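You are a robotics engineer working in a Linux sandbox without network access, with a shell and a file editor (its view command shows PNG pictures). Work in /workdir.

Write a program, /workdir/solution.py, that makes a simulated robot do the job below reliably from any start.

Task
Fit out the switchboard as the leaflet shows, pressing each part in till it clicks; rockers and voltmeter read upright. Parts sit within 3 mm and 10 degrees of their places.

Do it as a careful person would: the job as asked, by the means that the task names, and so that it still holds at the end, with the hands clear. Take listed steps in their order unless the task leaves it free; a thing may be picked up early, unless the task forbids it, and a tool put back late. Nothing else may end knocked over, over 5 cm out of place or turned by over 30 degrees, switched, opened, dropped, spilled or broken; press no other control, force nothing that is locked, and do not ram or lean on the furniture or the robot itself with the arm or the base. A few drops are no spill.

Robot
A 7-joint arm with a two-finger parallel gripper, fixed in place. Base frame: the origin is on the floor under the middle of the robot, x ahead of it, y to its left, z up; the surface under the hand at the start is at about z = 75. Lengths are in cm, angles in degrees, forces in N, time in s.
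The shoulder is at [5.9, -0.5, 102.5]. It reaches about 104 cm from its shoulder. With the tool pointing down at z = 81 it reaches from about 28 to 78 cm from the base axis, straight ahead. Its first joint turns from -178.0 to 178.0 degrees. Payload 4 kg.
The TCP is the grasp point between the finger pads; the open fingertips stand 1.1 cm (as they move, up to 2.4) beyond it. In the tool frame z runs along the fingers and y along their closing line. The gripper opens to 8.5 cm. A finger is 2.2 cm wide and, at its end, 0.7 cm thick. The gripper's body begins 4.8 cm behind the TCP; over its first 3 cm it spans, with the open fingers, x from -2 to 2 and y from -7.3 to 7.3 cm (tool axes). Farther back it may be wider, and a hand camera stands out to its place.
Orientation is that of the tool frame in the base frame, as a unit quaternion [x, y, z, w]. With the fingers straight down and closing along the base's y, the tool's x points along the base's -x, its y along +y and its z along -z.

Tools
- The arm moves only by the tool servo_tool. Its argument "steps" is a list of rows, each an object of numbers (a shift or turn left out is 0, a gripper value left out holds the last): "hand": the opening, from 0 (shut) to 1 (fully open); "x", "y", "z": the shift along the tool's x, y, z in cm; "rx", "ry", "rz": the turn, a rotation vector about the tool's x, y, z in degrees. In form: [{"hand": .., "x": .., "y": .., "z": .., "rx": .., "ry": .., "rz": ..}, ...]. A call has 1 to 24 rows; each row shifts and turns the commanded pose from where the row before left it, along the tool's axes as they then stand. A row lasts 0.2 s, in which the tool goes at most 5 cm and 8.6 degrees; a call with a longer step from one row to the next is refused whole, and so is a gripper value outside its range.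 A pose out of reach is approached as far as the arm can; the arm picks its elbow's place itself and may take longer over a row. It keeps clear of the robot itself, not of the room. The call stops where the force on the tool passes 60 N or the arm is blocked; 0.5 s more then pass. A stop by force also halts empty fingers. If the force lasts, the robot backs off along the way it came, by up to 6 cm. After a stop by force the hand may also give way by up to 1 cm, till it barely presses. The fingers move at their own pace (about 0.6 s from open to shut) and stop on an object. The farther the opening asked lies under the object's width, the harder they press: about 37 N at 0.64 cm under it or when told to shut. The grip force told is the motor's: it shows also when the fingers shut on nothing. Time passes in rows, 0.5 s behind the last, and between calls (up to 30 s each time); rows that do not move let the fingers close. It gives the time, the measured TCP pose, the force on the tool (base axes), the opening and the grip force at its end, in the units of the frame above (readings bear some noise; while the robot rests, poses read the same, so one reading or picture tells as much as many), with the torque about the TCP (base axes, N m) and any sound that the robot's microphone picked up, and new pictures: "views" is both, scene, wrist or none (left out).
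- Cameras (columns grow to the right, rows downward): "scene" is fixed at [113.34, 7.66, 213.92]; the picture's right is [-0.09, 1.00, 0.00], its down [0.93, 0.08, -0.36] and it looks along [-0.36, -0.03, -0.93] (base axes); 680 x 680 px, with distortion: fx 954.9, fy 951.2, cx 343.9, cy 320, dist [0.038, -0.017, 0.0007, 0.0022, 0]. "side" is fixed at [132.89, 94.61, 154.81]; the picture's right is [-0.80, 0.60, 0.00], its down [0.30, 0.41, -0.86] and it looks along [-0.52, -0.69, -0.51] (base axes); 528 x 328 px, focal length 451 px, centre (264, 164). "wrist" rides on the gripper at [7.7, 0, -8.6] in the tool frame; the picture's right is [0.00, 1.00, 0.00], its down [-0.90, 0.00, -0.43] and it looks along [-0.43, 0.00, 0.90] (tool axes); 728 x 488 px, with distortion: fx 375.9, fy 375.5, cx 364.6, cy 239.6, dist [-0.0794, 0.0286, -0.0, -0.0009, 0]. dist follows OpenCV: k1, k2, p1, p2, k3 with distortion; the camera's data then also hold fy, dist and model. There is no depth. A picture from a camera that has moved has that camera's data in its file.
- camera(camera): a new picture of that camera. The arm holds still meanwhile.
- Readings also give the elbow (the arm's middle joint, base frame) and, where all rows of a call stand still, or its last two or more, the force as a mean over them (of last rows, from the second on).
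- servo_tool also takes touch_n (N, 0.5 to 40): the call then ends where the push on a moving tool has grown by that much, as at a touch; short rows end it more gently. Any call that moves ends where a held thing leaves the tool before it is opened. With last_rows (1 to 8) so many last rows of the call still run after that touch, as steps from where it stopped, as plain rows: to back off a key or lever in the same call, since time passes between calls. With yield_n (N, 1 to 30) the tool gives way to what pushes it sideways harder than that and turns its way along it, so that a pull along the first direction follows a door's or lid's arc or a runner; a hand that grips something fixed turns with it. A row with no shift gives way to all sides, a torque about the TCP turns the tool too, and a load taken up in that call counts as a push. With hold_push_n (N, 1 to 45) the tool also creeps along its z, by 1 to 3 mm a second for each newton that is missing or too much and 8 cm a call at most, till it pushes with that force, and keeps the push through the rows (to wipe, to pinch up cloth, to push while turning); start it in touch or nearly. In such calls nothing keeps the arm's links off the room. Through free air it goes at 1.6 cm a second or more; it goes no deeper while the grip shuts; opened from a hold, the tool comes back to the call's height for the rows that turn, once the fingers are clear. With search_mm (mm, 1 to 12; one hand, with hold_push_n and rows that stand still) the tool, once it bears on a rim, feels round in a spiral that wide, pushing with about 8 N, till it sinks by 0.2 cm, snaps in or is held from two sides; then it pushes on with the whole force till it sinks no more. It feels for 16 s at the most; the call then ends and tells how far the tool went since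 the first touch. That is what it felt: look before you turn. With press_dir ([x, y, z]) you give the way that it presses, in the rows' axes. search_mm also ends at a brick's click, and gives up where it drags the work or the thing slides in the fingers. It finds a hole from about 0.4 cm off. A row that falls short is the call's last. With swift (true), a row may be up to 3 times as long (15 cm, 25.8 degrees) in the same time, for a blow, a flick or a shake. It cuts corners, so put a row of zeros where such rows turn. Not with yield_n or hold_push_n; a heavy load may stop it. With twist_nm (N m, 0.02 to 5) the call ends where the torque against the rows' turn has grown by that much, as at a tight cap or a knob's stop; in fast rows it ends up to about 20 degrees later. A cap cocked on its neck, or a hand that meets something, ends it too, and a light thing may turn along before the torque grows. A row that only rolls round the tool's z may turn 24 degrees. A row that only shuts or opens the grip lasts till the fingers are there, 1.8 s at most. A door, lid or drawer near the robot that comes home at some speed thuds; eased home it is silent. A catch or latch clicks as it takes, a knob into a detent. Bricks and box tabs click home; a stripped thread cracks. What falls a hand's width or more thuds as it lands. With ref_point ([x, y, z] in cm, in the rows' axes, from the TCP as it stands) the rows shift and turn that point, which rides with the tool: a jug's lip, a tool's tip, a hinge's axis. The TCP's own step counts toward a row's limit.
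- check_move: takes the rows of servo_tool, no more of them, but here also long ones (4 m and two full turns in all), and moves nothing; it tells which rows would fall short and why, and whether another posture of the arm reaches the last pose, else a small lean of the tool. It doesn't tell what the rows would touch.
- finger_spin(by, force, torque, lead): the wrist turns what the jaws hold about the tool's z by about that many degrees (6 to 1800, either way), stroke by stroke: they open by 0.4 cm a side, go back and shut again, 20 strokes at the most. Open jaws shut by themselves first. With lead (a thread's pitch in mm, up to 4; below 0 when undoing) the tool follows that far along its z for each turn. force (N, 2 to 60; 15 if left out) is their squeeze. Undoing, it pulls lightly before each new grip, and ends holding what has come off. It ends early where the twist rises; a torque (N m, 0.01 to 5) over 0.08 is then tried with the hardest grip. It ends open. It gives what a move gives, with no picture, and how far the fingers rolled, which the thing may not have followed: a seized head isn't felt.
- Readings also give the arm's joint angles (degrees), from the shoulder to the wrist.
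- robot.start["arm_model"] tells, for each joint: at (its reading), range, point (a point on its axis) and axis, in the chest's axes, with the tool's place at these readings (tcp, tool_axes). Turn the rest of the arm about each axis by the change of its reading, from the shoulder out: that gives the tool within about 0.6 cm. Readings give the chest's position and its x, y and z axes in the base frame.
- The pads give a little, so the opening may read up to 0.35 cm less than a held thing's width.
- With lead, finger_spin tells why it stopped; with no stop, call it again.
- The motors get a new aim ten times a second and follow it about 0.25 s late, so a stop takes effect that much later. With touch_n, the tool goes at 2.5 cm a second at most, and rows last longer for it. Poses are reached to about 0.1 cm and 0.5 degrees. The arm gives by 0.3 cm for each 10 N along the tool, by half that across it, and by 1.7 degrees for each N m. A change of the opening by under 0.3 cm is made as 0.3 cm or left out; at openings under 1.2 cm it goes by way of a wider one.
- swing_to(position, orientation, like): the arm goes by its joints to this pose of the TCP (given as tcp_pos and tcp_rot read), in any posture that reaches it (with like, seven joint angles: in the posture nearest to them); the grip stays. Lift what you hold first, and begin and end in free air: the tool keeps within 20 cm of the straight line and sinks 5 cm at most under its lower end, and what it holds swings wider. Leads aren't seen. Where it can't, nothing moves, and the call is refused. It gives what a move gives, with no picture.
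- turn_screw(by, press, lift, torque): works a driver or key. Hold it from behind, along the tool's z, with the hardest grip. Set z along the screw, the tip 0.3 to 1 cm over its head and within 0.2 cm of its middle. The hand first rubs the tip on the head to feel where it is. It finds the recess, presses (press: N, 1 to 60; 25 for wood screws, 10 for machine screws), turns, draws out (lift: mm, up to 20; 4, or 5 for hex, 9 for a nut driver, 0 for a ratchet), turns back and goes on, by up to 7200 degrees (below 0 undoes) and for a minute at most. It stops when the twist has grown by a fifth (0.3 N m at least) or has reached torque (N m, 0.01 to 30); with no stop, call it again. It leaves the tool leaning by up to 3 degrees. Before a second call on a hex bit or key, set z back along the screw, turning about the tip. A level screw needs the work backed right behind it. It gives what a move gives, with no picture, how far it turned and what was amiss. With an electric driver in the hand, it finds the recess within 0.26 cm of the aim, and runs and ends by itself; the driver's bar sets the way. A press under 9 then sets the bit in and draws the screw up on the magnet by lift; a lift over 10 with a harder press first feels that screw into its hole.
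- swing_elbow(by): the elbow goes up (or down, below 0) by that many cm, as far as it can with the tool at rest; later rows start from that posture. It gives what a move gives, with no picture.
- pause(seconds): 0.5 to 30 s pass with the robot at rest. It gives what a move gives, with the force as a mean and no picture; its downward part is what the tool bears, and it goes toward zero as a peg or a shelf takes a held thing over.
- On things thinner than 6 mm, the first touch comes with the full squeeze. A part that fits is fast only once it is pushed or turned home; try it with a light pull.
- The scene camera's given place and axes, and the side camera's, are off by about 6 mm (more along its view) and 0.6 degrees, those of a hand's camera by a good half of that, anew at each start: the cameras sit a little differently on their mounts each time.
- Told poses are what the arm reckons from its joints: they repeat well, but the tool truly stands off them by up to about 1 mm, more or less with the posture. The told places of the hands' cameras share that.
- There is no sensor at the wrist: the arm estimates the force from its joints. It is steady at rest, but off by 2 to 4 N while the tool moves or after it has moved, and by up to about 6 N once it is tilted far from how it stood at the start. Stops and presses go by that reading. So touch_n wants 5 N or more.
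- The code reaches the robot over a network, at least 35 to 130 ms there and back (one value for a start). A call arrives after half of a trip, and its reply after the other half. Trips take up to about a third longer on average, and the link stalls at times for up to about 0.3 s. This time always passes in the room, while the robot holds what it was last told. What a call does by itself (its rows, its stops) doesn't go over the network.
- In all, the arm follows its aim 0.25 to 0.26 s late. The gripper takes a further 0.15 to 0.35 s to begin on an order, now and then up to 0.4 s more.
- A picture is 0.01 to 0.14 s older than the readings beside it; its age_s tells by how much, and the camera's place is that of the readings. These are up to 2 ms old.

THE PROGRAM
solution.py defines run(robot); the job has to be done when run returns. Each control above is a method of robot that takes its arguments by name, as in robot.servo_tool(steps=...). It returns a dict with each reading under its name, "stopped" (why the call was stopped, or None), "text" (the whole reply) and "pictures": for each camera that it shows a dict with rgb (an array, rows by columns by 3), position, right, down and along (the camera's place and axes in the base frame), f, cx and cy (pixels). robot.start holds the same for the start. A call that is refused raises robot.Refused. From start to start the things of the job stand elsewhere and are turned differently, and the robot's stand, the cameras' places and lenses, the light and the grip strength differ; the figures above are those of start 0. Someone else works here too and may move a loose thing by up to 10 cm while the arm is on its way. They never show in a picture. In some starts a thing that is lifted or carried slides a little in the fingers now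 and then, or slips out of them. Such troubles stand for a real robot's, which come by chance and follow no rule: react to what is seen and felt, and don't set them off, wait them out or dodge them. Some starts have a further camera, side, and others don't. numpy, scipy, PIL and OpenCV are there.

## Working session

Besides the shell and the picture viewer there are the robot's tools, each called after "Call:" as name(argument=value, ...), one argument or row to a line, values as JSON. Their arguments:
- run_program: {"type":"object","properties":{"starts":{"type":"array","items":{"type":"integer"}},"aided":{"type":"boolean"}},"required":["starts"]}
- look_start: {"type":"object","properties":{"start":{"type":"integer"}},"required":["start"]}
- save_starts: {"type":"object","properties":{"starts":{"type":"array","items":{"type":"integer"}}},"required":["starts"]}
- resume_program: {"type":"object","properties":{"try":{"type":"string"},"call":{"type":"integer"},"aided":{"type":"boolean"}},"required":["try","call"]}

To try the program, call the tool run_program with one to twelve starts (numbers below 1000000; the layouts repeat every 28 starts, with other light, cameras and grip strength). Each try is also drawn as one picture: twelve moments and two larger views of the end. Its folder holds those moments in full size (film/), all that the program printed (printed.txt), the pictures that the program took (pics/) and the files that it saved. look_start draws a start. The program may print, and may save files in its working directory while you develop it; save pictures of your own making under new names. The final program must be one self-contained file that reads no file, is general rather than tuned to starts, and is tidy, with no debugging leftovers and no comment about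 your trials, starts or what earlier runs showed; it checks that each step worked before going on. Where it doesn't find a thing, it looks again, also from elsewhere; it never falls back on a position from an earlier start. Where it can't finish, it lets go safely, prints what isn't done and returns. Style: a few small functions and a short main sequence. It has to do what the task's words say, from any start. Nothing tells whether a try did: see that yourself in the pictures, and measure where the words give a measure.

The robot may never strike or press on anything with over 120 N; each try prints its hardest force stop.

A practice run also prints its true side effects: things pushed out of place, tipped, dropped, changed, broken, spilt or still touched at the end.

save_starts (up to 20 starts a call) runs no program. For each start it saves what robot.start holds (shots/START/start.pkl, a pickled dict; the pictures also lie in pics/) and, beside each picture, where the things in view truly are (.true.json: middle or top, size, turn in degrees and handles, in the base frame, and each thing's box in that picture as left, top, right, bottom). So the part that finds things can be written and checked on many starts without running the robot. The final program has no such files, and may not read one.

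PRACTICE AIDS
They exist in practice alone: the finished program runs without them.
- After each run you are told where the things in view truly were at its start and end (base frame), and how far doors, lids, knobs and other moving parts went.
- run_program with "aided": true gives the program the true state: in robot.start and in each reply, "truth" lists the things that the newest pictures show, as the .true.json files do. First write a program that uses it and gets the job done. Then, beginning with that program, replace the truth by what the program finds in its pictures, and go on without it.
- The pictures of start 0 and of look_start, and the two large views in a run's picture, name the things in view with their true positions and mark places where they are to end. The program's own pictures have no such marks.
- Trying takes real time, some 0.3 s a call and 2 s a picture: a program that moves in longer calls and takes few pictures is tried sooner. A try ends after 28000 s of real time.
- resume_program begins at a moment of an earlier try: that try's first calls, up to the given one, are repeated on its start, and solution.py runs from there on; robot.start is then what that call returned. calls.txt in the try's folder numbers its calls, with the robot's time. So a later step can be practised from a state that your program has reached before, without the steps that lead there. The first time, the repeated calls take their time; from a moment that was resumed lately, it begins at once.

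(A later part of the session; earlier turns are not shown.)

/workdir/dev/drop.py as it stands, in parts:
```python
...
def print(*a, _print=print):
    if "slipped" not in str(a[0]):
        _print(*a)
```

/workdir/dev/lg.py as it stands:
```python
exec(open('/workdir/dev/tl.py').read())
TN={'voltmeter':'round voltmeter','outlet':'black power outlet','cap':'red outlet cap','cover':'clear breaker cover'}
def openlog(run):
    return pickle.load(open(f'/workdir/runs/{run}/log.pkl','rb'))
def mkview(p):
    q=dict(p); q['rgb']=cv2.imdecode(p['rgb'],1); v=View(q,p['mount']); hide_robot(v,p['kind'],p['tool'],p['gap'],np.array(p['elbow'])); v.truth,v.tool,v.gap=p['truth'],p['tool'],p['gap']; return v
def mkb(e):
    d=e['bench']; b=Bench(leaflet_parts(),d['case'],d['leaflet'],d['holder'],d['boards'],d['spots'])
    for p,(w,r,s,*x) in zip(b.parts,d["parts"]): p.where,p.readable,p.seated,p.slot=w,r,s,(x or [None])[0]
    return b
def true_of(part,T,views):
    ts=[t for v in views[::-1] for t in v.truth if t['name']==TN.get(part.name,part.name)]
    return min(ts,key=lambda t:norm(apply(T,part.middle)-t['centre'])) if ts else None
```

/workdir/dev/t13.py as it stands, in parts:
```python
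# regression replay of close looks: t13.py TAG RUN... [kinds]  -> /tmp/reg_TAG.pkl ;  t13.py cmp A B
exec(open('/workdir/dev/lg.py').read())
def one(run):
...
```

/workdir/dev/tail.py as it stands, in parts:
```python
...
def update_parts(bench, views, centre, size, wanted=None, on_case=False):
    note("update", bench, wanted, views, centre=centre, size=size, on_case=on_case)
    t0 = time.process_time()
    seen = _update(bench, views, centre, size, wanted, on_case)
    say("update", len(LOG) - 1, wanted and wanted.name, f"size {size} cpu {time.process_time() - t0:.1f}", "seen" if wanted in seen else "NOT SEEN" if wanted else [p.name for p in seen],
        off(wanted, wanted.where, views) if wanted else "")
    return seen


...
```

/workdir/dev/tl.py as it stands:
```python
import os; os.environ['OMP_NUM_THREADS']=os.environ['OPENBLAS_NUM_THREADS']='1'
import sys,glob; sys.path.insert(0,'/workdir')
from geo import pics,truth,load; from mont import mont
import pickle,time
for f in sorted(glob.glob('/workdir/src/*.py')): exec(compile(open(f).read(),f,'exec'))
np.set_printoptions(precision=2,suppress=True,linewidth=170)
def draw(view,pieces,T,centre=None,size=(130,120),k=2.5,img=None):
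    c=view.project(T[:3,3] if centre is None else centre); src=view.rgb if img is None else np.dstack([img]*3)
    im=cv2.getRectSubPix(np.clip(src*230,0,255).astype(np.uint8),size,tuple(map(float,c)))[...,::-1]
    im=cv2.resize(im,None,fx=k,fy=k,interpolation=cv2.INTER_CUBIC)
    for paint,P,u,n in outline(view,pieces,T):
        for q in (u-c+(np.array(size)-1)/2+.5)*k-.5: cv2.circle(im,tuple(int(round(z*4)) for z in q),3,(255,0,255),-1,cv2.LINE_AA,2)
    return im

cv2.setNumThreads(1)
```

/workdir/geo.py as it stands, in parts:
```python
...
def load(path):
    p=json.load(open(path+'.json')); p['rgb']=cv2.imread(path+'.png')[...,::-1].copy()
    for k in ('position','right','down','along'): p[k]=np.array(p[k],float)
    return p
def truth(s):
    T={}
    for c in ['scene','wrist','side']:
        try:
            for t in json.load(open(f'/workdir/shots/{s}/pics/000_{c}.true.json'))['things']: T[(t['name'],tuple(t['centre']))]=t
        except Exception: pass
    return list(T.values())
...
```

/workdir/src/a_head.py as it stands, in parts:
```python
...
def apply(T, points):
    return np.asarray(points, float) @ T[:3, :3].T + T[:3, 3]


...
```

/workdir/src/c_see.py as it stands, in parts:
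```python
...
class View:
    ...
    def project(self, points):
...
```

Call:
run_program(
  starts=[56,59,60,63,64,73,79,82],
  aided=true,
)

```text
start 56: the program ran to its end; ended at 1386 s after 878 calls; force stops 0; side effects: none; picture: runs/022_start56/film.png
truly, at the start (base frame, cm): switchboard case middle [63.0, 2.5, 77.3], turned -7.0 degrees; round voltmeter middle [61.1, -27.0, 77.4], turned -101.0 degrees; black power outlet middle [59.6, -34.7, 77.4], turned -148.0 degrees; red outlet cap middle [69.7, -18.0, 76.8], turned -98.0 degrees; green rocker middle [52.4, -24.8, 77.1], turned -107.0 degrees; white rocker middle [50.9, -30.2, 77.1], turned 79.0 degrees; blue rocker middle [51.7, -13.9, 76.8], turned 110.0 degrees; red rocker middle [61.9, -19.2, 77.1], turned -153.0 degrees; yellow rocker middle [47.4, -35.1, 77.1], turned 88.0 degrees; orange breaker middle [57.3, 34.8, 77.5], turned 90.0 degrees; orange breaker middle [57.3, 26.0, 77.5], turned 90.0 degrees; red breaker middle [57.3, 21.6, 77.5], turned 90.0 degrees; red breaker middle [57.3, 39.2, 77.5], turned 90.0 degrees; blue breaker middle [57.3, 30.4, 77.5], turned 90.0 degrees; clear breaker cover middle [48.8, 30.4, 77.3], turned 90.0 degrees; switchboard leaflet middle [32.3, -1.3, 88.3], turned 92.0 degrees
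truly, at the end (base frame, cm): switchboard case middle [63.0, 2.5, 77.3], turned -7.0 degrees; round voltmeter middle [56.9, -9.3, 76.7], turned -78.0 degrees; black power outlet middle [68.8, 8.6, 78.8], turned -88.0 degrees; red outlet cap middle [68.8, 8.6, 80.4], turned -77.0 degrees; green rocker middle [54.3, 3.9, 78.9], turned -7.0 degrees; white rocker middle [58.7, 3.4, 78.9], turned -7.0 degrees; blue rocker middle [63.8, -17.3, 77.4], turned -56.0 degrees; red rocker middle [67.4, 2.3, 78.9], turned -7.0 degrees; yellow rocker middle [71.8, 1.8, 78.9], turned -7.0 degrees; orange breaker middle [53.5, -2.8, 79.2], turned -7.0 degrees; orange breaker middle [55.7, 15.5, 75.3], turned 16.0 degrees; red breaker middle [59.8, 16.4, 75.3], turned -1.0 degrees; red breaker middle [62.2, -3.9, 79.2], turned -6.0 degrees; blue breaker middle [70.9, -5.0, 79.2], turned -7.0 degrees; clear breaker cover middle [53.1, 23.1, 78.8], turned 69.0 degrees; breaker board middle [57.4, 30.4, 76.2], turned 90.0 degrees
voltmeter: there is no way to take it
voltmeter: there is no way to take it
voltmeter: there is no way to take it
voltmeter: there is no way to take it
voltmeter: there is no way to take it
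FAILED voltmeter
blue rocker: there is no way to take it
blue rocker: there is no way to take it
blue rocker: there is no way to take it
blue rocker: there is no way to take it
blue rocker: there is no way to take it
FAILED blue rocker
orange breaker: the grip is 0.0 cm wide
orange breaker: there is no way to take it
orange breaker: there is no way to take it
orange breaker: there is no way to take it
orange breaker: there is no way to take it
orange breaker: there is no way to take it
FAILED orange breaker
red breaker: the grip is 0.0 cm wide
red breaker: there is no way to take it
red breaker: there is no way to take it
red breaker: there is no way to take it
red breaker: there is no way to take it
red breaker: there is no way to take it
red breaker: there is no way to take it
red breaker: there is no way to take it
FAILED red breaker
cover: the grip is 2.8 cm wide
cover: the grip is 2.8 cm wide
cover: the grip is 2.8 cm wide
cover: the grip is 2.8 cm wide
cover: the grip is 2.8 cm wide
cover: the grip is 2.8 cm wide
FAILED cover
Not fitted: voltmeter, blue rocker, orange breaker, red breaker, cover
t 1385.6 pics 221

start 59: the program ran to its end; ended at 1081 s after 684 calls; force stops 0; side effects: none; picture: runs/022_start59/film.png
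truly, at the start (base frame, cm): switchboard case middle [51.6, -48.5, 77.3], turned 45.0 degrees; round voltmeter middle [26.2, -62.9, 77.4], turned 45.0 degrees; black power outlet middle [19.6, -54.7, 77.4], turned 114.0 degrees; red outlet cap middle [31.1, -55.4, 76.8], turned -35.0 degrees; green rocker middle [25.5, -52.3, 77.5], turned 45.0 degrees; white rocker middle [21.2, -67.9, 77.5], turned 45.0 degrees; blue rocker middle [29.1, -43.2, 76.2], turned -176.0 degrees; red rocker middle [38.2, -61.8, 77.1], turned 178.0 degrees; yellow rocker middle [16.9, -61.7, 77.1], turned -178.0 degrees; orange breaker middle [68.3, -19.3, 77.5], turned 45.0 degrees; orange breaker middle [62.1, -25.5, 77.5], turned 45.0 degrees; red breaker middle [58.9, -28.6, 77.5], turned 45.0 degrees; red breaker middle [71.5, -16.2, 77.5], turned 45.0 degrees; blue breaker middle [65.2, -22.4, 77.5], turned 45.0 degrees; clear breaker cover middle [59.2, -16.3, 77.3], turned 45.0 degrees; switchboard leaflet middle [24.0, -28.1, 88.3], turned 46.0 degrees
truly, at the end (base frame, cm): switchboard case middle [51.7, -48.5, 77.3], turned 45.0 degrees; round voltmeter middle [43.3, -47.3, 78.8], turned 44.0 degrees; black power outlet middle [50.4, -40.2, 78.8], turned -30.0 degrees; red outlet cap middle [50.4, -40.2, 80.4], turned -34.0 degrees; green rocker middle [45.2, -54.5, 78.9], turned 45.0 degrees; white rocker middle [48.3, -51.4, 78.9], turned 45.0 degrees; blue rocker middle [51.4, -48.3, 78.9], turned 45.0 degrees; red rocker middle [54.5, -45.1, 78.9], turned 45.0 degrees; yellow rocker middle [57.6, -42.0, 78.9], turned 45.0 degrees; orange breaker middle [53.1, -56.2, 79.2], turned 45.0 degrees; orange breaker middle [61.2, -37.4, 75.7], turned 3.0 degrees;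 red breaker middle [56.2, -53.1, 79.2], turned 45.0 degrees; red breaker middle [63.9, -39.6, 75.3], turned -46.0 degrees; blue breaker middle [62.4, -46.8, 79.2], turned 45.0 degrees; clear breaker cover middle [56.2, -53.1, 80.4], turned -135.0 degrees; rocker board middle [26.5, -63.3, 75.4], turned 45.0 degrees
orange breaker: the grip is 0.0 cm wide
orange breaker: there is no way to take it
orange breaker: there is no way to take it
orange breaker: there is no way to take it
orange breaker: there is no way to take it
FAILED orange breaker
red breaker: there is no way to take it
red breaker: there is no way to take it
red breaker: there is no way to take it
red breaker: there is no way to take it
red breaker: there is no way to take it
red breaker: there is no way to take it
FAILED red breaker
Not fitted: orange breaker, red breaker
t 1081.4 pics 149

start 60: the program ran to its end; ended at 1565 s after 1010 calls; force stops 0; side effects: none; picture: runs/022_start60/film.png
truly, at the start (base frame, cm): switchboard case middle [61.0, -2.5, 77.3], turned 90.0 degrees; round voltmeter middle [58.0, -31.0, 77.4], turned 90.0 degrees; black power outlet middle [63.5, -21.4, 77.4], turned 89.0 degrees; red outlet cap middle [69.9, -19.2, 76.8], turned -150.0 degrees; green rocker middle [50.0, -24.0, 77.5], turned 90.0 degrees; white rocker middle [58.8, -25.4, 77.1], turned -5.0 degrees; blue rocker middle [69.6, -25.3, 77.1], turned 72.0 degrees; red rocker middle [47.2, -15.0, 76.2], turned 163.0 degrees; yellow rocker middle [59.6, -37.7, 77.1], turned 133.0 degrees; orange breaker middle [58.1, 29.2, 77.5], turned 90.0 degrees; orange breaker middle [58.2, 20.4, 77.5], turned 90.0 degrees; red breaker middle [58.2, 16.0, 77.5], turned 90.0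 degrees; red breaker middle [58.1, 33.6, 77.5], turned 90.0 degrees; blue breaker middle [58.2, 24.8, 77.5], turned 90.0 degrees; clear breaker cover middle [52.2, 24.7, 77.3], turned 95.0 degrees; rocker board middle [58.5, -31.0, 75.4], turned 90.0 degrees
truly, at the end (base frame, cm): switchboard case middle [61.0, -2.5, 77.3], turned 90.0 degrees; round voltmeter middle [54.2, -7.5, 78.8], turned 92.0 degrees; black power outlet middle [54.2, 2.5, 78.8], turned 104.0 degrees; red outlet cap middle [55.9, -2.3, 79.9], turned 170.0 degrees; green rocker middle [60.6, -11.3, 78.9], turned 90.0 degrees; white rocker middle [60.6, -6.9, 78.9], turned 90.0 degrees; blue rocker middle [60.6, -2.5, 78.9], turned 90.0 degrees; red rocker middle [60.6, 1.9, 78.9], turned 91.0 degrees; yellow rocker middle [60.6, 6.3, 78.9], turned 90.0 degrees; orange breaker middle [67.4, -11.3, 79.2], turned 90.0 degrees; orange breaker middle [67.4, -6.9, 79.4], turned 90.0 degrees; red breaker middle [67.4, -2.5, 79.2], turned 90.0 degrees; red breaker middle [67.4, 1.9, 79.2], turned 90.0 degrees; blue breaker middle [67.4, 6.3, 79.2], turned 90.0 degrees; clear breaker cover middle [51.2, 23.3, 77.8], turned 85.0 degrees; breaker board middle [58.1, 24.9, 76.2], turned 90.0 degrees
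cap: there is no way to take it
cap: there is no way to take it
cap: there is no way to take it
cap: there is no way to take it
cap: there is no way to take it
cap: there is no way to take it
FAILED cap
green rocker: it has moved
blue rocker: it did not click
orange breaker: there is no way to take it
orange breaker: the grip is 0.0 cm wide
orange breaker: the grip is 0.0 cm wide
orange breaker: there is no way to take it
orange breaker: the grip is 0.0 cm wide
orange breaker: the grip is 0.0 cm wide
FAILED orange breaker
cover: it was not found
cover: it has moved
cover: it was not found
cover: it was not found
cover: it has moved
cover: it has moved
FAILED cover
Not fitted: cap, orange breaker, cover
t 1564.9 pics 302

start 63: the program ran to its end; ended at 1313 s after 801 calls; force stops 0; side effects: none; picture: runs/022_start63/film.png
truly, at the start (base frame, cm): switchboard case middle [63.0, -7.7, 77.3], turned 88.0 degrees; round voltmeter middle [66.4, -24.7, 77.4], turned -156.0 degrees; black power outlet middle [49.0, -40.5, 77.4], turned -27.0 degrees; red outlet cap middle [72.4, -24.9, 76.8], turned 133.0 degrees; green rocker middle [48.6, -26.0, 77.1], turned 5.0 degrees; white rocker middle [55.5, -42.1, 77.1], turned 43.0 degrees; blue rocker middle [51.2, -35.1, 77.5], turned 88.0 degrees; red rocker middle [59.7, -25.5, 77.1], turned -146.0 degrees; yellow rocker middle [57.8, -33.5, 77.1], turned 5.0 degrees; orange breaker middle [58.1, 23.3, 77.5], turned 90.0 degrees; orange breaker middle [58.1, 14.5, 77.5], turned 90.0 degrees; red breaker middle [58.1, 10.1, 77.5], turned 90.0 degrees; red breaker middle [58.1, 27.7, 77.5], turned 90.0 degrees; blue breaker middle [58.1, 18.9, 77.5], turned 90.0 degrees; clear breaker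 cover middle [49.9, 26.5, 77.3], turned 75.0 degrees; breaker board middle [58.1, 18.9, 76.2], turned 90.0 degrees
truly, at the end (base frame, cm): switchboard case middle [63.0, -7.7, 77.3], turned 88.0 degrees; round voltmeter middle [56.0, -12.5, 78.8], turned 86.0 degrees; black power outlet middle [56.4, -2.5, 78.8], turned 65.0 degrees; red outlet cap middle [56.4, -2.5, 80.4], turned 161.0 degrees; green rocker middle [62.3, -16.5, 78.9], turned 88.0 degrees; white rocker middle [62.4, -12.1, 78.9], turned 88.0 degrees; blue rocker middle [62.6, -7.7, 78.9], turned 88.0 degrees; red rocker middle [62.7, -3.3, 78.9], turned 88.0 degrees; yellow rocker middle [62.9, 1.1, 78.9], turned 88.0 degrees; orange breaker middle [72.4, 6.1, 75.3], turned -20.0 degrees; orange breaker middle [69.2, -12.3, 79.2], turned 88.0 degrees; red breaker middle [69.5, -3.6, 79.2], turned 88.0 degrees; red breaker middle [69.4, -8.0, 79.2], turned 88.0 degrees; blue breaker middle [69.7, 0.8, 79.2], turned 88.0 degrees; clear breaker cover middle [59.7, -34.5, 77.3], turned 90.0 degrees; rocker board middle [59.7, -35.4, 75.4], turned 88.0 degrees
orange breaker: it did not click
orange breaker: there is no way to take it
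orange breaker: there is no way to take it
orange breaker: there is no way to take it
orange breaker: there is no way to take it
orange breaker: there is no way to take it
FAILED orange breaker
cover: it did not click
cover: it did not click
cover: it did not click
cover: it did not click
cover: it did not click
FAILED cover
Not fitted: orange breaker, cover
t 1312.8 pics 170

start 64: the program ran to its end; ended at 1319 s after 885 calls; force stops 0; side effects: none; picture: runs/022_start64/film.png
truly, at the start (base frame, cm): switchboard case middle [63.0, 3.4, 77.3], turned -180.0 degrees; round voltmeter middle [58.5, -25.1, 77.4], turned -68.0 degrees; black power outlet middle [70.4, -21.4, 77.4], turned 88.0 degrees; red outlet cap middle [51.8, -26.0, 76.8], turned -156.0 degrees; green rocker middle [46.1, -17.8, 77.1], turned 131.0 degrees; white rocker middle [56.2, -34.0, 77.5], turned 86.0 degrees; blue rocker middle [45.5, -10.6, 76.2], turned 162.0 degrees; red rocker middle [64.6, -15.8, 77.1], turned 14.0 degrees; yellow rocker middle [56.3, -17.1, 77.1], turned 13.0 degrees; orange breaker middle [57.3, 35.5, 77.5], turned 88.0 degrees; orange breaker middle [57.0, 26.8, 77.5], turned 88.0 degrees; red breaker middle [56.9, 22.4, 77.5], turned 88.0 degrees; red breaker middle [57.4, 39.9, 77.5], turned 88.0 degrees; blue breaker middle [57.1, 31.1, 77.5], turned 88.0 degrees; clear breaker cover middle [45.0, 39.1, 77.3], turned -118.0 degrees; switchboard leaflet middle [31.5, 2.5, 88.3], turned 90.0 degrees
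truly, at the end (base frame, cm): switchboard case middle [63.0, 3.4, 77.3], turned -180.0 degrees; round voltmeter middle [62.6, -12.0, 76.5], turned 52.0 degrees; black power outlet middle [58.0, -3.4, 78.8], turned 108.0 degrees; red outlet cap middle [58.0, -3.4, 80.4], turned -117.0 degrees; green rocker middle [71.8, 3.1, 78.9], turned -179.0 degrees; white rocker middle [67.4, 3.0, 78.9], turned -179.0 degrees; blue rocker middle [63.0, 3.0, 78.9], turned -180.0 degrees; red rocker middle [58.6, 3.0, 78.9], turned -180.0 degrees; yellow rocker middle [54.2, 3.0, 78.9], turned -179.0 degrees; orange breaker middle [71.7, 9.9, 79.2], turned -180.0 degrees; orange breaker middle [63.0, 16.3, 75.3], turned 55.0 degrees; red breaker middle [59.7, 17.0, 75.3], turned 128.0 degrees; red breaker middle [62.9, 9.8, 79.2], turned -180.0 degrees; blue breaker middle [57.6, 26.9, 77.8], turned 79.0 degrees; clear breaker cover middle [62.9, 9.8, 80.4], turned -180.0 degrees; breaker board middle [57.0, 31.1, 76.2], turned 88.0 degrees
voltmeter: there is no way to take it
voltmeter: there is no way to take it
voltmeter: there is no way to take it
voltmeter: there is no way to take it
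voltmeter: there is no way to take it
FAILED voltmeter
orange breaker: the grip is 0.0 cm wide
orange breaker: it has moved
orange breaker: there is no way to take it
orange breaker: there is no way to take it
orange breaker: there is no way to take it
orange breaker: there is no way to take it
FAILED orange breaker
red breaker: there is no way to take it
red breaker: there is no way to take it
red breaker: there is no way to take it
red breaker: there is no way to take it
red breaker: there is no way to take it
red breaker: there is no way to take it
red breaker: there is no way to take it
FAILED red breaker
blue breaker: it has moved
blue breaker: the grip is 0.0 cm wide
blue breaker: the grip is 0.0 cm wide
blue breaker: the grip is 0.0 cm wide
blue breaker: the grip is 0.0 cm wide
blue breaker: the grip is 0.0 cm wide
FAILED blue breaker
Not fitted: voltmeter, orange breaker, red breaker, blue breaker
t 1319.0 pics 197

start 73: the program ran to its end; ended at 1503 s after 974 calls; force stops 0; side effects: none; picture: runs/022_start73/film.png
truly, at the start (base frame, cm): switchboard case middle [48.5, -52.0, 77.3], turned 45.0 degrees; round voltmeter middle [19.1, -66.9, 77.4], turned -177.0 degrees; black power outlet middle [28.5, -79.4, 77.4], turned 45.0 degrees; red outlet cap middle [33.4, -65.2, 76.8], turned -64.0 degrees; green rocker middle [31.1, -59.8, 77.1], turned -20.0 degrees; white rocker middle [21.1, -76.2, 77.5], turned 45.0 degrees; blue rocker middle [11.9, -68.4, 77.1], turned -109.0 degrees; red rocker middle [30.0, -51.4, 76.2], turned 151.0 degrees; yellow rocker middle [39.2, -67.9, 77.1], turned -159.0 degrees; orange breaker middle [68.2, -27.1, 77.5], turned 46.0 degrees; orange breaker middle [62.1, -33.4, 77.5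], turned 46.0 degrees; red breaker middle [59.0, -36.6, 77.5], turned 46.0 degrees; red breaker middle [71.3, -24.0, 77.5], turned 46.0 degrees; blue breaker middle [65.2, -30.3, 77.5], turned 46.0 degrees; clear breaker cover middle [59.1, -24.3, 77.3], turned 46.0 degrees; switchboard leaflet middle [30.3, -28.9, 88.3], turned 44.0 degrees
truly, at the end (base frame, cm): switchboard case middle [48.5, -52.0, 77.3], turned 45.0 degrees; round voltmeter middle [40.1, -50.7, 78.8], turned 45.0 degrees; black power outlet middle [47.2, -43.6, 78.8], turned 68.0 degrees; red outlet cap middle [47.2, -43.6, 80.4], turned 13.0 degrees; green rocker middle [42.0, -57.9, 78.9], turned 45.0 degrees; white rocker middle [45.1, -54.8, 78.9], turned 45.0 degrees; blue rocker middle [48.2, -51.7, 78.9], turned 45.0 degrees; red rocker middle [51.3, -48.6, 78.9], turned 45.0 degrees; yellow rocker middle [54.4, -45.5, 78.9], turned 45.0 degrees; orange breaker middle [46.8, -62.7, 79.2], turned 45.0 degrees; orange breaker middle [57.1, -47.6, 79.3], turned 90.0 degrees; red breaker middle [58.2, -48.3, 79.9], turned 144.0 degrees; red breaker middle [56.1, -53.4, 79.2], turned 45.0 degrees; blue breaker middle [59.2, -50.3, 79.2], turned 45.0 degrees; clear breaker cover middle [60.8, -29.2, 77.8], turned 44.0 degrees; plug tester hood middle [90.7, 15.4, 87.7], turned to -0.0 degrees (shut 0.0, open 100.0)
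truly, parts that move: plug tester hood turns from 0 (shut) to 100 (open) degrees: -0 at the start, -0 to -0 on the way, -0 at the end
orange breaker: the grip is 0.0 cm wide
orange breaker: it did not click
orange breaker: it did not click
orange breaker: the grip is 0.0 cm wide
orange breaker: there is no way to take it
orange breaker: there is no way to take it
FAILED orange breaker
red breaker: there is no way to take it
red breaker: there is no way to take it
red breaker: there is no way to take it
red breaker: there is no way to take it
red breaker: there is no way to take it
red breaker: there is no way to take it
FAILED red breaker
cover: the grip is 2.8 cm wide
cover: the grip is 2.8 cm wide
cover: the grip is 2.8 cm wide
cover: the grip is 2.8 cm wide
cover: the grip is 2.8 cm wide
cover: it was not found
FAILED cover
Not fitted: orange breaker, red breaker, cover
t 1503.0 pics 241

start 79: the program ran to its end; ended at 1115 s after 695 calls; force stops 0; side effects: none; picture: runs/022_start79/film.png
truly, at the start (base frame, cm): switchboard case middle [46.4, -51.9, 77.3], turned 48.0 degrees; round voltmeter middle [24.5, -68.2, 77.4], turned 104.0 degrees; black power outlet middle [28.6, -78.1, 77.4], turned 45.0 degrees; red outlet cap middle [34.3, -72.5, 76.8], turned 45.0 degrees; green rocker middle [19.1, -64.7, 77.1], turned -121.0 degrees; white rocker middle [17.3, -68.7, 77.1], turned 48.0 degrees; blue rocker middle [22.3, -54.0, 76.6], turned 135.0 degrees; red rocker middle [27.7, -58.8, 77.1], turned -49.0 degrees; yellow rocker middle [35.4, -66.2, 77.1], turned 160.0 degrees; orange breaker middle [69.7, -25.9, 77.5], turned 45.0 degrees; orange breaker middle [63.5, -32.2, 77.5], turned 45.0 degrees; red breaker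 middle [60.4, -35.3, 77.5], turned 45.0 degrees; red breaker middle [72.8, -22.8, 77.5], turned 45.0 degrees; blue breaker middle [66.6, -29.1, 77.5], turned 45.0 degrees; clear breaker cover middle [60.6, -23.1, 77.3], turned 45.0 degrees; switchboard leaflet middle [33.7, -26.2, 88.3], turned 42.0 degrees
truly, at the end (base frame, cm): switchboard case middle [46.5, -51.9, 77.3], turned 48.0 degrees; round voltmeter middle [38.1, -51.0, 78.8], turned 48.0 degrees; black power outlet middle [44.7, -43.6, 78.8], turned 90.0 degrees; red outlet cap middle [44.7, -43.6, 80.4], turned 77.0 degrees; green rocker middle [40.3, -58.1, 78.9], turned 48.0 degrees; white rocker middle [43.2, -54.9, 78.9], turned 48.0 degrees; blue rocker middle [46.2, -51.6, 78.9], turned 48.0 degrees; red rocker middle [49.1, -48.3, 78.9], turned 49.0 degrees; yellow rocker middle [52.0, -45.1, 78.9], turned 48.0 degrees; orange breaker middle [58.6, -42.9, 76.0], turned -49.0 degrees; orange breaker middle [45.3, -62.7, 79.2], turned 48.0 degrees; red breaker middle [51.2, -56.1, 79.2], turned 48.0 degrees; red breaker middle [54.2, -52.9, 79.2], turned 48.0 degrees; blue breaker middle [60.5, -36.3, 77.8], turned 91.0 degrees; clear breaker cover middle [51.2, -56.1, 80.4], turned 48.0 degrees; switchboard leaflet middle [33.7, -26.2, 88.3], turned 42.0 degrees
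red rocker: it could not be set down there
red rocker: there is no way to take it
orange breaker: the grip is 0.0 cm wide
orange breaker: there is no way to take it
orange breaker: the grip is 0.0 cm wide
orange breaker: there is no way to take it
orange breaker: there is no way to take it
orange breaker: there is no way to take it
orange breaker: there is no way to take it
FAILED orange breaker
blue breaker: it has moved
blue breaker: it has moved
blue breaker: it has moved
blue breaker: it has moved
blue breaker: it has moved
blue breaker: it has moved
FAILED blue breaker
Not fitted: orange breaker, blue breaker
t 1114.9 pics 154

start 82: the program ran to its end; ended at 1397 s after 915 calls; force stops 0; side effects: none; picture: runs/022_start82/film.png
truly, at the start (base frame, cm): switchboard case middle [56.6, -44.4, 77.3], turned 145.0 degrees; round voltmeter middle [24.4, -65.9, 77.4], turned 34.0 degrees; black power outlet middle [41.4, -58.6, 77.4], turned -172.0 degrees; red outlet cap middle [28.3, -55.4, 76.8], turned -36.0 degrees; green rocker middle [24.4, -48.3, 77.1], turned -3.0 degrees; white rocker middle [44.4, -65.9, 76.7], turned -48.0 degrees; blue rocker middle [32.8, -39.9, 76.2], turned 23.0 degrees; red rocker middle [34.1, -50.4, 77.1], turned 28.0 degrees; yellow rocker middle [18.7, -57.1, 77.1], turned 21.0 degrees; orange breaker middle [71.4, -15.2, 77.5], turned 44.0 degrees; orange breaker middle [65.1, -21.3, 77.5], turned 44.0 degrees; red breaker middle [61.9, -24.4, 77.5], turned 44.0 degrees; red breaker middle [74.6, -12.2, 77.5], turned 44.0 degrees; blue breaker middle [68.3, -18.3, 77.5], turned 44.0 degrees; clear breaker cover middle [63.5, -11.8, 77.3], turned -124.0 degrees; switchboard leaflet middle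 [31.1, -20.5, 88.3], turned 45.0 degrees
truly, at the end (base frame, cm): switchboard case middle [56.6, -44.4, 77.3], turned 145.0 degrees; round voltmeter middle [56.7, -52.9, 78.8], turned 149.0 degrees; black power outlet middle [48.6, -47.1, 78.8], turned -177.0 degrees; red outlet cap middle [43.1, -52.1, 75.9], turned -75.0 degrees; green rocker middle [63.5, -49.9, 78.9], turned 145.0 degrees; white rocker middle [59.9, -47.3, 78.9], turned 145.0 degrees; blue rocker middle [45.9, -59.8, 76.9], turned -45.0 degrees; red rocker middle [52.7, -42.2, 78.9], turned 145.0 degrees; yellow rocker middle [49.2, -39.7, 78.9], turned 145.0 degrees; orange breaker middle [67.4, -44.3, 79.2], turned 145.0 degrees; orange breaker middle [63.9, -41.8, 79.2], turned 145.0 degrees; red breaker middle [60.3, -39.2, 79.2], turned 145.0 degrees; red breaker middle [56.7, -36.7, 79.2], turned 145.0 degrees; blue breaker middle [53.1, -34.1, 79.2], turned 145.0 degrees; clear breaker cover middle [63.1, -15.4, 77.8], turned -140.0 degrees; breaker board middle [68.1, -18.2, 76.2], turned 44.0 degrees
truly, parts that move: plug tester hood turns from 0 (shut) to 100 (open) degrees: -0 at the start, -0 to -0 on the way, -0 at the end
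cap: there is no way to take it
cap: there is no way to take it
cap: there is no way to take it
cap: there is no way to take it
cap: there is no way to take it
cap: there is no way to take it
FAILED cap
white rocker: it could not be set down there
blue rocker: there is no way to take it
blue rocker: there is no way to take it
blue rocker: there is no way to take it
blue rocker: there is no way to take it
blue rocker: there is no way to take it
blue rocker: there is no way to take it
FAILED blue rocker
cover: it has moved
cover: the grip is 2.5 cm wide
cover: it has moved
cover: it was not found
cover: the grip is 2.8 cm wide
cover: it has moved
FAILED cover
Not fitted: cap, blue rocker, cover
t 1396.8 pics 245
```

```bash
cd /workdir; grep -h INJECTED runs/022_*/trace.txt | awk '{print $NF}' | sort | uniq -c; grep -h FAILED runs/022_*/trace.txt | awk '{print $NF}' | sort | uniq -c
cat > dev/t14.py <<'E'
# picture of each failed part: last close look
exec(open('/workdir/dev/lg.py').read())
def crop(im,c,r):
    x,y=int(c[0]),int(c[1]); im=cv2.copyMakeBorder(im,r+400,r+400,r+400,r+400,0); x=np.clip(x,-300,1000); y=np.clip(y,-300,800)
    return cv2.resize(im[y+400:y+400+2*r,x+400:x+400+2*r],(240,240),interpolation=cv2.INTER_AREA)
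ims=[]
for run in sys.argv[2:]:
    L,P=openlog(run); tr=open(f'runs/{run}/trace.txt').read().splitlines(); last=None
    for l in tr:
        w=l.split()
        if w[1]=='update' and 'size 22' in l and 'NOT SEEN' not in l: last=int(w[2])
        if w[1]=='FAILED':
            e=L[last]; b=mkb(e); part=b.parts[e['part']]; i=e['views'][-1]; v=mkview(P[i]); t=true_of(part,part.where,[v])
            c=np.array(t['centre']) if t else part.centre
            im=crop(np.ascontiguousarray(cv2.imdecode(P[i]['rgb'],1)[...,::-1]),v.project(c),200 if part.kind=='cover' else 110)
            cv2.putText(im,f"{run[9:]}:{last} {part.name[:12]} {t and t['tilt']}",(2,14),0,0.48,(255,0,255),2); ims.append(im)
            print(run,last,part.name,t and t['tilt'],apply(inv(b.case),c))
while len(ims)%7: ims.append(0*ims[0])
cv2.imwrite(sys.argv[1],np.vstack([np.hstack(ims[i:i+7]) for i in range(0,len(ims),7)]))
E
python3 dev/t14.py v/a.png $(ls runs | grep ^022)
```

```text
     16 breaker
      8 cap
      6 cover
      6 outlet
     32 rocker
      9 voltmeter
     13 breaker
      2 cap
      5 cover
      2 rocker
      2 voltmeter
022_start56 20 voltmeter 76 [ -4.63 -12.44  -2.3 ]
022_start56 98 blue rocker 173 [  3.2  -19.53  -1.6 ]
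022_start56 149 orange breaker 90 [-8.67 12.05 -3.7 ]
022_start56 180 red breaker 90 [-4.91 13.42 -3.7 ]
022_start56 214 cover 107 [-12.37  19.15  -0.3 ]
022_start59 126 orange breaker 103 [14.61  1.15 -3.3 ]
022_start59 152 red breaker 90 [14.95 -2.31 -3.7 ]
022_start60 37 cap 180 [-0.12  3.35  0.9 ]
022_start60 152 orange breaker 0 [-4.53 -6.25  0.4 ]
022_start60 243 cover 90 [25.69  9.91 -1.2 ]
022_start63 105 orange breaker 90 [14.14 -9.09 -3.7 ]
022_start63 161 cover 180 [-22.9    2.39  -1.7 ]
022_start64 19 voltmeter 180 [ 0.93 15.51 -2.5 ]
022_start64 150 orange breaker 90 [ -0.17 -12.78  -3.7 ]
022_start64 184 red breaker 90 [  3.12 -13.52  -3.7 ]
022_start64 209 blue breaker 90 [  5.22 -23.44  -1.2 ]
022_start73 172 orange breaker 90 [ 9.32 -3.34  0.3 ]
022_start73 189 red breaker 92 [ 9.6  -4.62  0.9 ]
022_start73 221 cover 90 [24.93  7.49 -1.2 ]
022_start79 125 orange breaker 90 [14.84 -2.98 -3.  ]
022_start79 158 blue breaker 90 [21.02  0.01 -1.2 ]
022_start82 46 cap 180 [ 6.75 14.2  -3.1 ]
022_start82 102 blue rocker 158 [-0.2  18.83 -2.1 ]
022_start82 216 cover 90 [ 11.4  -27.35  -1.2 ]
```

View /workdir/v/a.png

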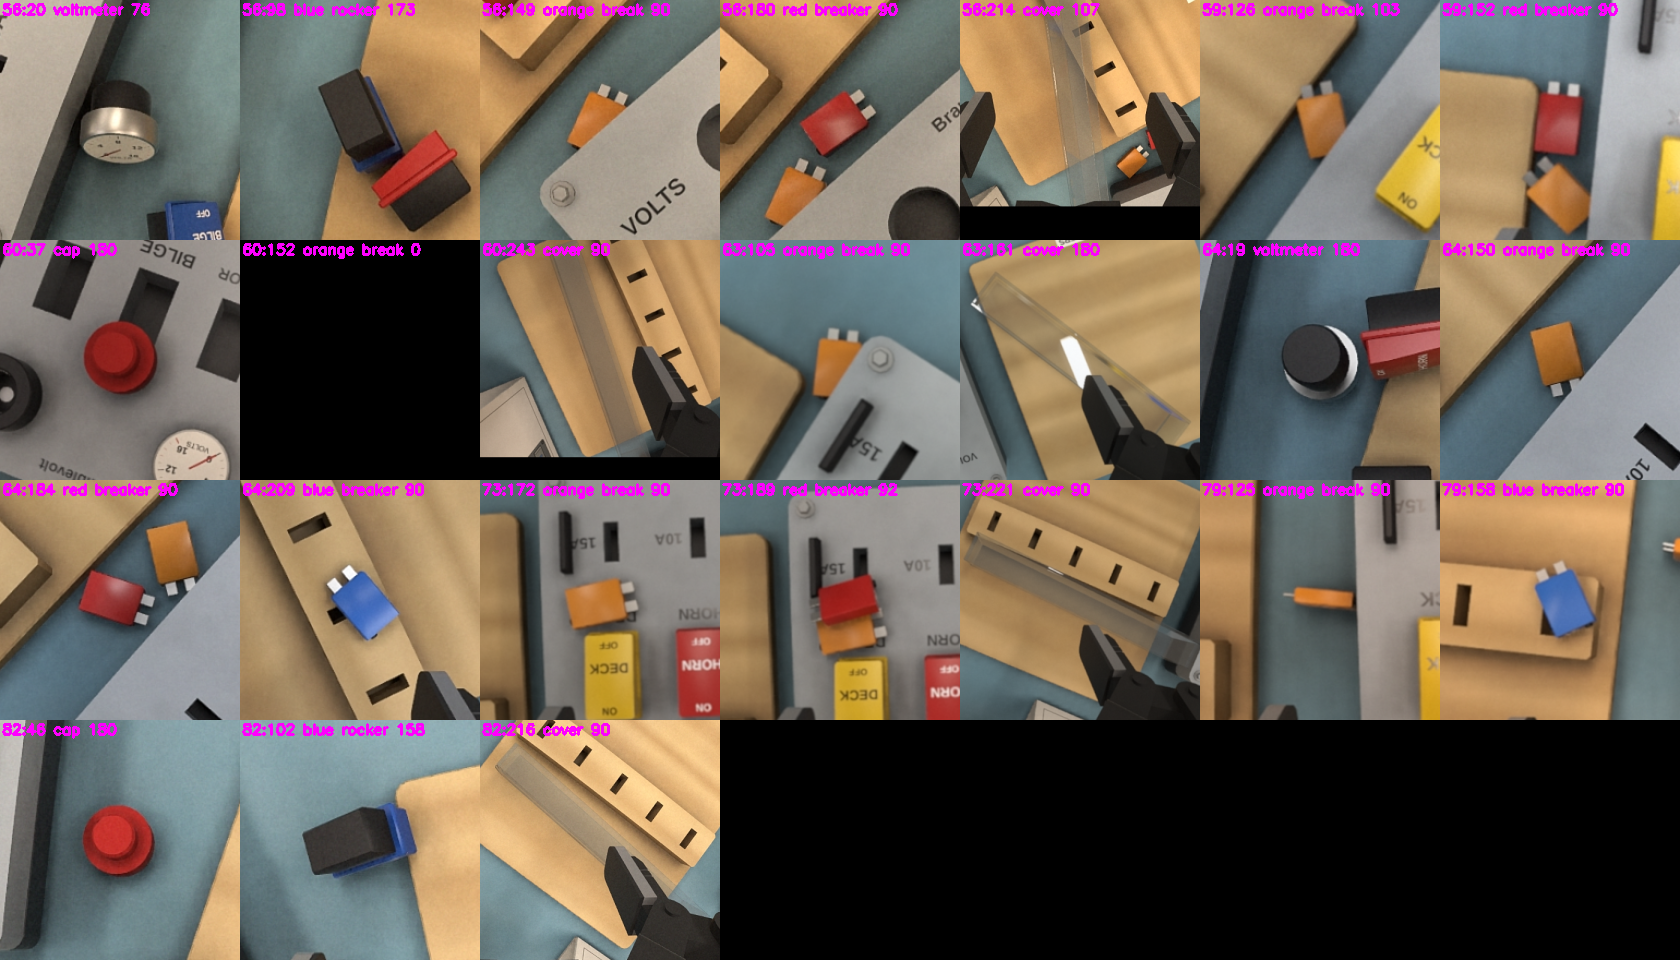

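```bash
cd /workdir; for r in $(ls runs | grep ^022); do grep -A12 -E "PLAN [0-9]+ [a-z]+ breaker mat" runs/$r/trace.txt | grep -E "PLAN|refit|SETBACK|touch_n|carried|n=1 " | sed "s/^/${r:9} /" | cut -c1-175; done | head -90; python3 - <<'E'
import sys; sys.path.insert(0,'/workdir')
from geo import truth
import collections
c=collections.Counter()
for s in range(28):
    for t in truth(s):
        if 'board' in t['name']: c[t['name'],tuple(t['size'])]+=1
print(c)
E
```

```text
59  782.9 PLAN 111 orange breaker mat Y w2.0+1.5 tilt 37>53 readable False tip [-0.48  0.    0.78] pick [ 55.27 -36.42  81.78] place [ 60.46 -27.22  79.59] cpu 0.8
59  785.6    #475 servo_tool n=1  p=[ 50.37 -33.07  87.81] F=[ 1.8 -0.9 -0.5] gap=3.48 el=136 j3=-19 j7=78 
59  793.4 refit 113 [ 0.1  -0.02  0.05] tilt 90/90 yaw -7/56
59  795.4    #480 servo_tool n=6 {'touch_n': 7} p=[ 55.24 -36.31  81.72] F=[ 1.9 -2.   0.1] gap=3.48 el=133 j3=5 j7=-61 
59  796.7    #481 servo_tool n=1  p=[ 55.26 -36.31  81.76] F=[ 0.5 -2.4 -0.6] gap=2.0 el=133 j3=5 j7=-62 
60  935.5 PLAN 141 orange breaker mat Y w2.0+1.5 tilt 45>45 readable False tip [0.6  0.   0.68] pick [80.74  0.94 77.67] place [67.55 -4.45 81.4 ] cpu 1.2
60  939.3    #582 servo_tool n=1  p=[81.27  9.95 84.99] F=[-0.5 -1.3  2.3] gap=3.48 el=119 j3=26 j7=-60 
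60  947.0 refit 143 [0.11 0.16 0.05] tilt 90/90 yaw 88/164
60  949.3    #587 servo_tool n=7 {'touch_n': 7} p=[80.71  0.9  77.71] F=[-1.3  2.7 -0.2] gap=3.48 el=117 j3=-3 j7=106 
60  950.5    #588 servo_tool n=1  p=[80.75  0.87 77.71] F=[-0.3  3.3  0.4] gap=2.0 el=117 j3=-2 j7=105 
64 1023.4 PLAN 163 red breaker mat Y w2.0+1.5 tilt 30>60 readable False tip [-0.37  0.    0.85] pick [65.64 22.51 78.73] place [56.71 19.93 79.42] cpu 0.2
64 1027.3    #678 servo_tool n=1  p=[60.43 29.23 85.99] F=[-1.1 -1.1  0.2] gap=3.52 el=131 j3=24 j7=-68 
64 1030.3 refit 165 [-0.05  0.15  0.05] tilt 90/90 yaw -134/140
64 1032.4    #681 servo_tool n=7 {'touch_n': 7} p=[65.59 22.49 78.75] F=[-1.5 -2.6 -1.4] gap=3.52 el=115 j3=2 j7=-54 
64 1033.5    #682 servo_tool n=1  p=[65.6  22.49 78.78] F=[-1.5 -2.6 -0.8] gap=2.0 el=115 j3=2 j7=-54 
64 1043.6 carried 166 sup 0.11 case 0.00 [ 0.02 -0.09 -0.06] tilt 0/0 yaw 88/-92
64 1045.6    #688 servo_tool n=6 {'touch_n': 7} p=[56.76 19.81 79.68] F=[-1.2 -3.1 -1.5] gap=2.0 el=123 j3=-2 j7=151 
73 1122.8 PLAN 167 orange breaker mat Y w2.0+1.5 tilt 28>15 readable True tip [-0.41  0.    0.73] pick [ 56.54 -46.68  82.92] place [ 61.23 -34.14  80.43] cpu 0.7
73 1127.0    #699 servo_tool n=1  p=[ 52.39 -52.71  89.05] F=[ 0.3 -0.1 -2.1] gap=3.51 el=128 j3=-12 j7=69 
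73 1129.4 refit 169 [-0.06  0.05  0.94] tilt 43/90 yaw 152/57
73 1131.3    #702 servo_tool n=6 {'touch_n': 7} p=[ 56.53 -46.58  82.99] F=[-0.4 -1.1 -0.5] gap=3.51 el=131 j3=13 j7=15 
73 1132.7    #703 servo_tool n=1  p=[ 56.53 -46.58  82.98] F=[-0.4 -1.  -0.5] gap=0.0 el=131 j3=13 j7=15 
73 1132.7 SETBACK orange breaker <run_path>.Setback: the grip is 0.0 cm wide
73 1134.0    #704 servo_tool n=1  p=[ 56.53 -46.58  82.99] F=[-0.4 -1.  -0.5] gap=3.48 el=131 j3=13 j7=15 
73 1136.8    #706 servo_tool n=1  p=[ 56.53 -46.6   86.01] F=[ 0.4 -0.4 -1.5] gap=8.53 el=132 j3=14 j7=15 
Counter({('switchboard case', (25.0, 21.0, 4.7)): 28, ('switchboard leaflet', (42.0, 19.3, 26.5)): 24, ('breaker board', (24.0, 26.0, 2.5)): 4})
```

```bash
cd /workdir; for r in $(ls runs | grep ^022); do grep -vE '^ *[0-9.]+ +#' runs/$r/trace.txt | grep -B5 -E "breaker.*grip is 0" | grep -E "update|PLAN|refit|SETB|INJ" | sed "s/^/${r:9} /" | cut -c1-165 | head -9; done | head -60; python3 - <<'E'
import sys,glob,pickle,collections
c=collections.Counter()
for f in glob.glob('/workdir/runs/01[58]*/log.pkl'):
    L,P=pickle.load(open(f,'rb'))
    c.update({(t['name'],tuple(t['size'])) for p in P for t in p['truth'] if 'board' in t['name']})
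    print(f[14:25],[b[1].round(1).tolist() for b in L[0]['bench']['boards']],end='; ')
print(c)
E
```

```text
56  906.5 update 134 orange breaker size 22 cpu 1.9 seen [17.4   6.01  1.46] tilt 0/0 yaw -7/-7
56  911.7 update 135 orange breaker size 22 cpu 1.1 seen [18.16  4.99  1.46] tilt 0/0 yaw -33/-7
56  911.7 PLAN 136 orange breaker seat Y w2.0+1.5 tilt 0>0 readable True tip [-0.    0.    0.85] pick [71.66  2.19 83.73] place [57.87 -3.33 82.28] cpu 0.2
56  919.0 refit 138 [18.16  4.98  1.46] tilt 0/0 yaw 148/-7
56  922.5 SETBACK orange breaker <run_path>.Setback: the grip is 0.0 cm wide
56 1014.6 update 155 red breaker size 22 cpu 2.0 seen [  7.54 -12.96   4.31] tilt 45/90 yaw 177/-1
56 1020.2 update 156 red breaker size 22 cpu 1.6 seen [  7.01 -13.08   5.18] tilt 21/90 yaw 172/-1
56 1020.2 PLAN 157 red breaker seat X w0.7+1.5 tilt 14>15 readable True tip [0.   0.01 1.1 ] pick [67.59  2.97 83.68] place [62.16 -4.49 82.46] cpu 0.7
56 1026.6 refit 159 [  7.01 -13.09   5.13] tilt 21/90 yaw 175/-1
59  813.5 update 114 orange breaker size 22 cpu 0.7 seen [-5.7  -6.63  0.06] tilt 0/0 yaw -136/45
59  817.7 update 115 orange breaker size 22 cpu 0.7 seen [-5.74 -6.62  0.06] tilt 0/0 yaw -136/45
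59  817.7 PLAN 116 orange breaker seat X w0.7+1.5 tilt 8>8 readable True tip [ 0.   -0.04  0.85] pick [ 62.36 -25.72  80.63] place [ 49.9  -59.15  82.28] cpu 0.1
59  822.7 refit 118 [-5.73 -6.6   0.06] tilt 0/0 yaw 44/45
59  826.2 SETBACK orange breaker <run_path>.Setback: the grip is 0.0 cm wide
60  859.0 SETBACK orange breaker <run_path>.Setback: there is no way to take it
60  869.2 update 126 orange breaker size 22 cpu 1.1 seen [-5.48 17.7   1.46] tilt 0/0 yaw 85/90
60  869.2 PLAN 127 orange breaker seat Y w2.0+1.5 tilt 0>0 readable True tip [-0.    0.    0.85] pick [61.92  6.4  83.73] place [67.55 -6.77 82.28] cpu 0.2
60  877.4 refit 129 [-5.49 17.6   1.46] tilt 0/0 yaw -87/90
60  881.1 SETBACK orange breaker <run_path>.Setback: the grip is 0.0 cm wide
60  889.6 update 130 orange breaker size 22 cpu 1.5 seen [-5.55 17.59  1.46] tilt 0/0 yaw -94/90
60  889.6 PLAN 131 orange breaker seat Y w2.0+1.5 tilt 0>0 readable True tip [-0.    0.    0.85] pick [61.85  6.29 83.73] place [67.55 -6.77 82.28] cpu 0.2
60  895.7 refit 133 [-5.57 17.6   1.46] tilt 0/0 yaw -90/90
60  899.4 SETBACK orange breaker <run_path>.Setback: the grip is 0.0 cm wide
64  886.5 SETBACK orange breaker <run_path>.Setback: it slipped out
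64  893.6 update 137 orange breaker size 22 cpu 0.8 seen [-0.05  0.03  1.01] tilt 43/90 yaw 144/55
64  893.6 PLAN 138 orange breaker seat Y w2.0+0.8 tilt 35>8 readable True tip [0.04 0.   0.85] pick [61.36 17.31 78.74] place [67.58  9.96 82.27] cpu 0.8
64  904.7 refit 140 [-0.04  0.05  1.  ] tilt 42/90 yaw 144/55
64  908.1 SETBACK orange breaker <run_path>.Setback: the grip is 0.0 cm wide
64 1188.5 SETBACK blue breaker <run_path>.Setback: it has moved
64 1195.7 update 193 blue breaker size 22 cpu 0.6 seen [ 0.19 -1.25 -0.24] tilt 0/90 yaw 114/111
64 1195.7 PLAN 194 blue breaker seat Y w2.0+1.5 tilt 0>0 readable True tip [-0.    0.    0.85] pick [57.7  25.56 80.64] place [54.1   9.82 82.28] cpu 0.1
64 1200.2 refit 196 [ 0.19 -1.16 -0.24] tilt 0/90 yaw 114/111
73  894.3 update 143 orange breaker size 44 cpu 1.6 seen [ -8.18 -10.65   2.56] tilt 0/19 yaw 44/46
73  900.6 update 144 orange breaker size 22 cpu 1.1 seen [ -9.12 -11.64   2.46] tilt 31/19 yaw -135/46
73  900.6 PLAN 145 orange breaker seat X w0.7+1.5 tilt 18>15 readable True tip [0.   0.01 1.1 ] pick [ 52.78 -44.08  83.64] place [ 49.31 -59.11  82.46] cpu 0.1
73  908.8 refit 147 [ -9.08 -11.68   2.3 ] tilt 33/19 yaw 44/46
73  912.1 SETBACK orange breaker <run_path>.Setback: the grip is 0.0 cm wide
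73 1114.5 update 165 orange breaker size 44 cpu 2.0 seen [0.03 0.97 1.25] tilt 39/90 yaw -51/57
73 1122.8 update 166 orange breaker size 22 cpu 1.9 seen [-0.05  0.01  0.82] tilt 43/90 yaw 151/57
73 1122.8 PLAN 167 orange breaker mat Y w2.0+1.5 tilt 28>15 readable True tip [-0.41  0.    0.73] pick [ 56.54 -46.68  82.92] place [ 61.23 -34.14  80.43] cpu 0.7
73 1129.4 refit 169 [-0.06  0.05  0.94] tilt 43/90 yaw 152/57
79  803.4 update 109 orange breaker size 22 cpu 0.7 seen [-0.28 -0.42  0.68] tilt 26/90 yaw 131/-49
79  803.4 PLAN 110 orange breaker seat X w0.7+1.5 tilt 6>23 readable True tip [ 0.   -0.35  0.68] pick [ 58.11 -43.13  79.69] place [ 47.33 -58.64  81.94] cpu 1.1
79  813.3 refit 112 [-0.29 -0.43  0.73] tilt 26/90 yaw 131/-49
79  816.6 SETBACK orange breaker <run_path>.Setback: the grip is 0.0 cm wide
79  830.9 SETBACK orange breaker <run_path>.Setback: there is no way to take it
79  842.6 update 115 orange breaker size 22 cpu 0.8 seen [-0.34 -0.45  0.81] tilt 34/90 yaw -49/-49
79  842.6 PLAN 116 orange breaker seat X w0.7+1.5 tilt 6>30 readable True tip [ 0.   -0.15  0.89] pick [ 58.92 -43.1   79.72] place [ 47.49 -58.78  82.01] cpu 0.2
79  850.9 refit 118 [-0.39 -0.49  0.72] tilt 32/90 yaw 131/-49
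79  854.5 SETBACK orange breaker <run_path>.Setback: the grip is 0.0 cm wide
015_start12 [[24.0, 26.1], [23.7, 25.8]]; 018_start31 [[24.4, 26.5], [24.2, 26.3]]; 015_start11 [[23.7, 25.7], [23.8, 25.7]]; 018_start44 [[25.8, 24.0], [25.8, 23.8]]; 018_start29 [[24.2, 26.3], [24.0, 26.3]]; 018_start49 [[24.2, 26.0], [24.0, 26.0]]; 015_start27 [[24.2, 26.0], [24.0, 26.2]]; 018_start32 [[23.5, 25.7], [23.8, 25.7]]; 018_start51 [[24.2, 26.2], [24.0, 26.2]]; 015_start13 [[23.9, 26.0], [24.0, 26.0]]; 015_start15 [[23.8, 26.0], [28.2, 24.4]]; 015_start20 [[23.8, 25.8], [23.8, 25.8]]; 018_start36 [[24.2, 26.1], [23.9, 25.9]]; 015_start22 [[24.1, 25.9], [24.0, 25.9]]; 018_start53 [[24.1, 26.0], [24.0, 26.0]]; 015_start9/ [[26.0, 24.0], [23.7, 26.0]]; 018_start30 [[24.2, 26.3], [24.2, 26.3]]; 015_start10 [[24.1, 26.1], [24.0, 25.8]]; 015_start17 [[23.9, 25.9], [24.0, 25.8]]; 015_start19 [[26.0, 24.0], [24.0, 25.8]]; 018_start46 [[24.2, 26.3], [24.2, 26.2]]; 018_start35 [[23.8, 25.8], [24.1, 26.1]]; 018_start54 [[24.0, 26.0], [24.3, 26.1]]; 015_start24 [[24.3, 26.5], [26.2, 24.0]]; Counter({('switchboard leaflet', (42.0, 19.3, 26.5)): 24, ('rocker board', (24.0, 26.0, 0.9)): 24, ('switchboard case', (25.0, 21.0, 4.7)): 24, ('breaker board', (24.0, 26.0, 2.5)): 24})
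```

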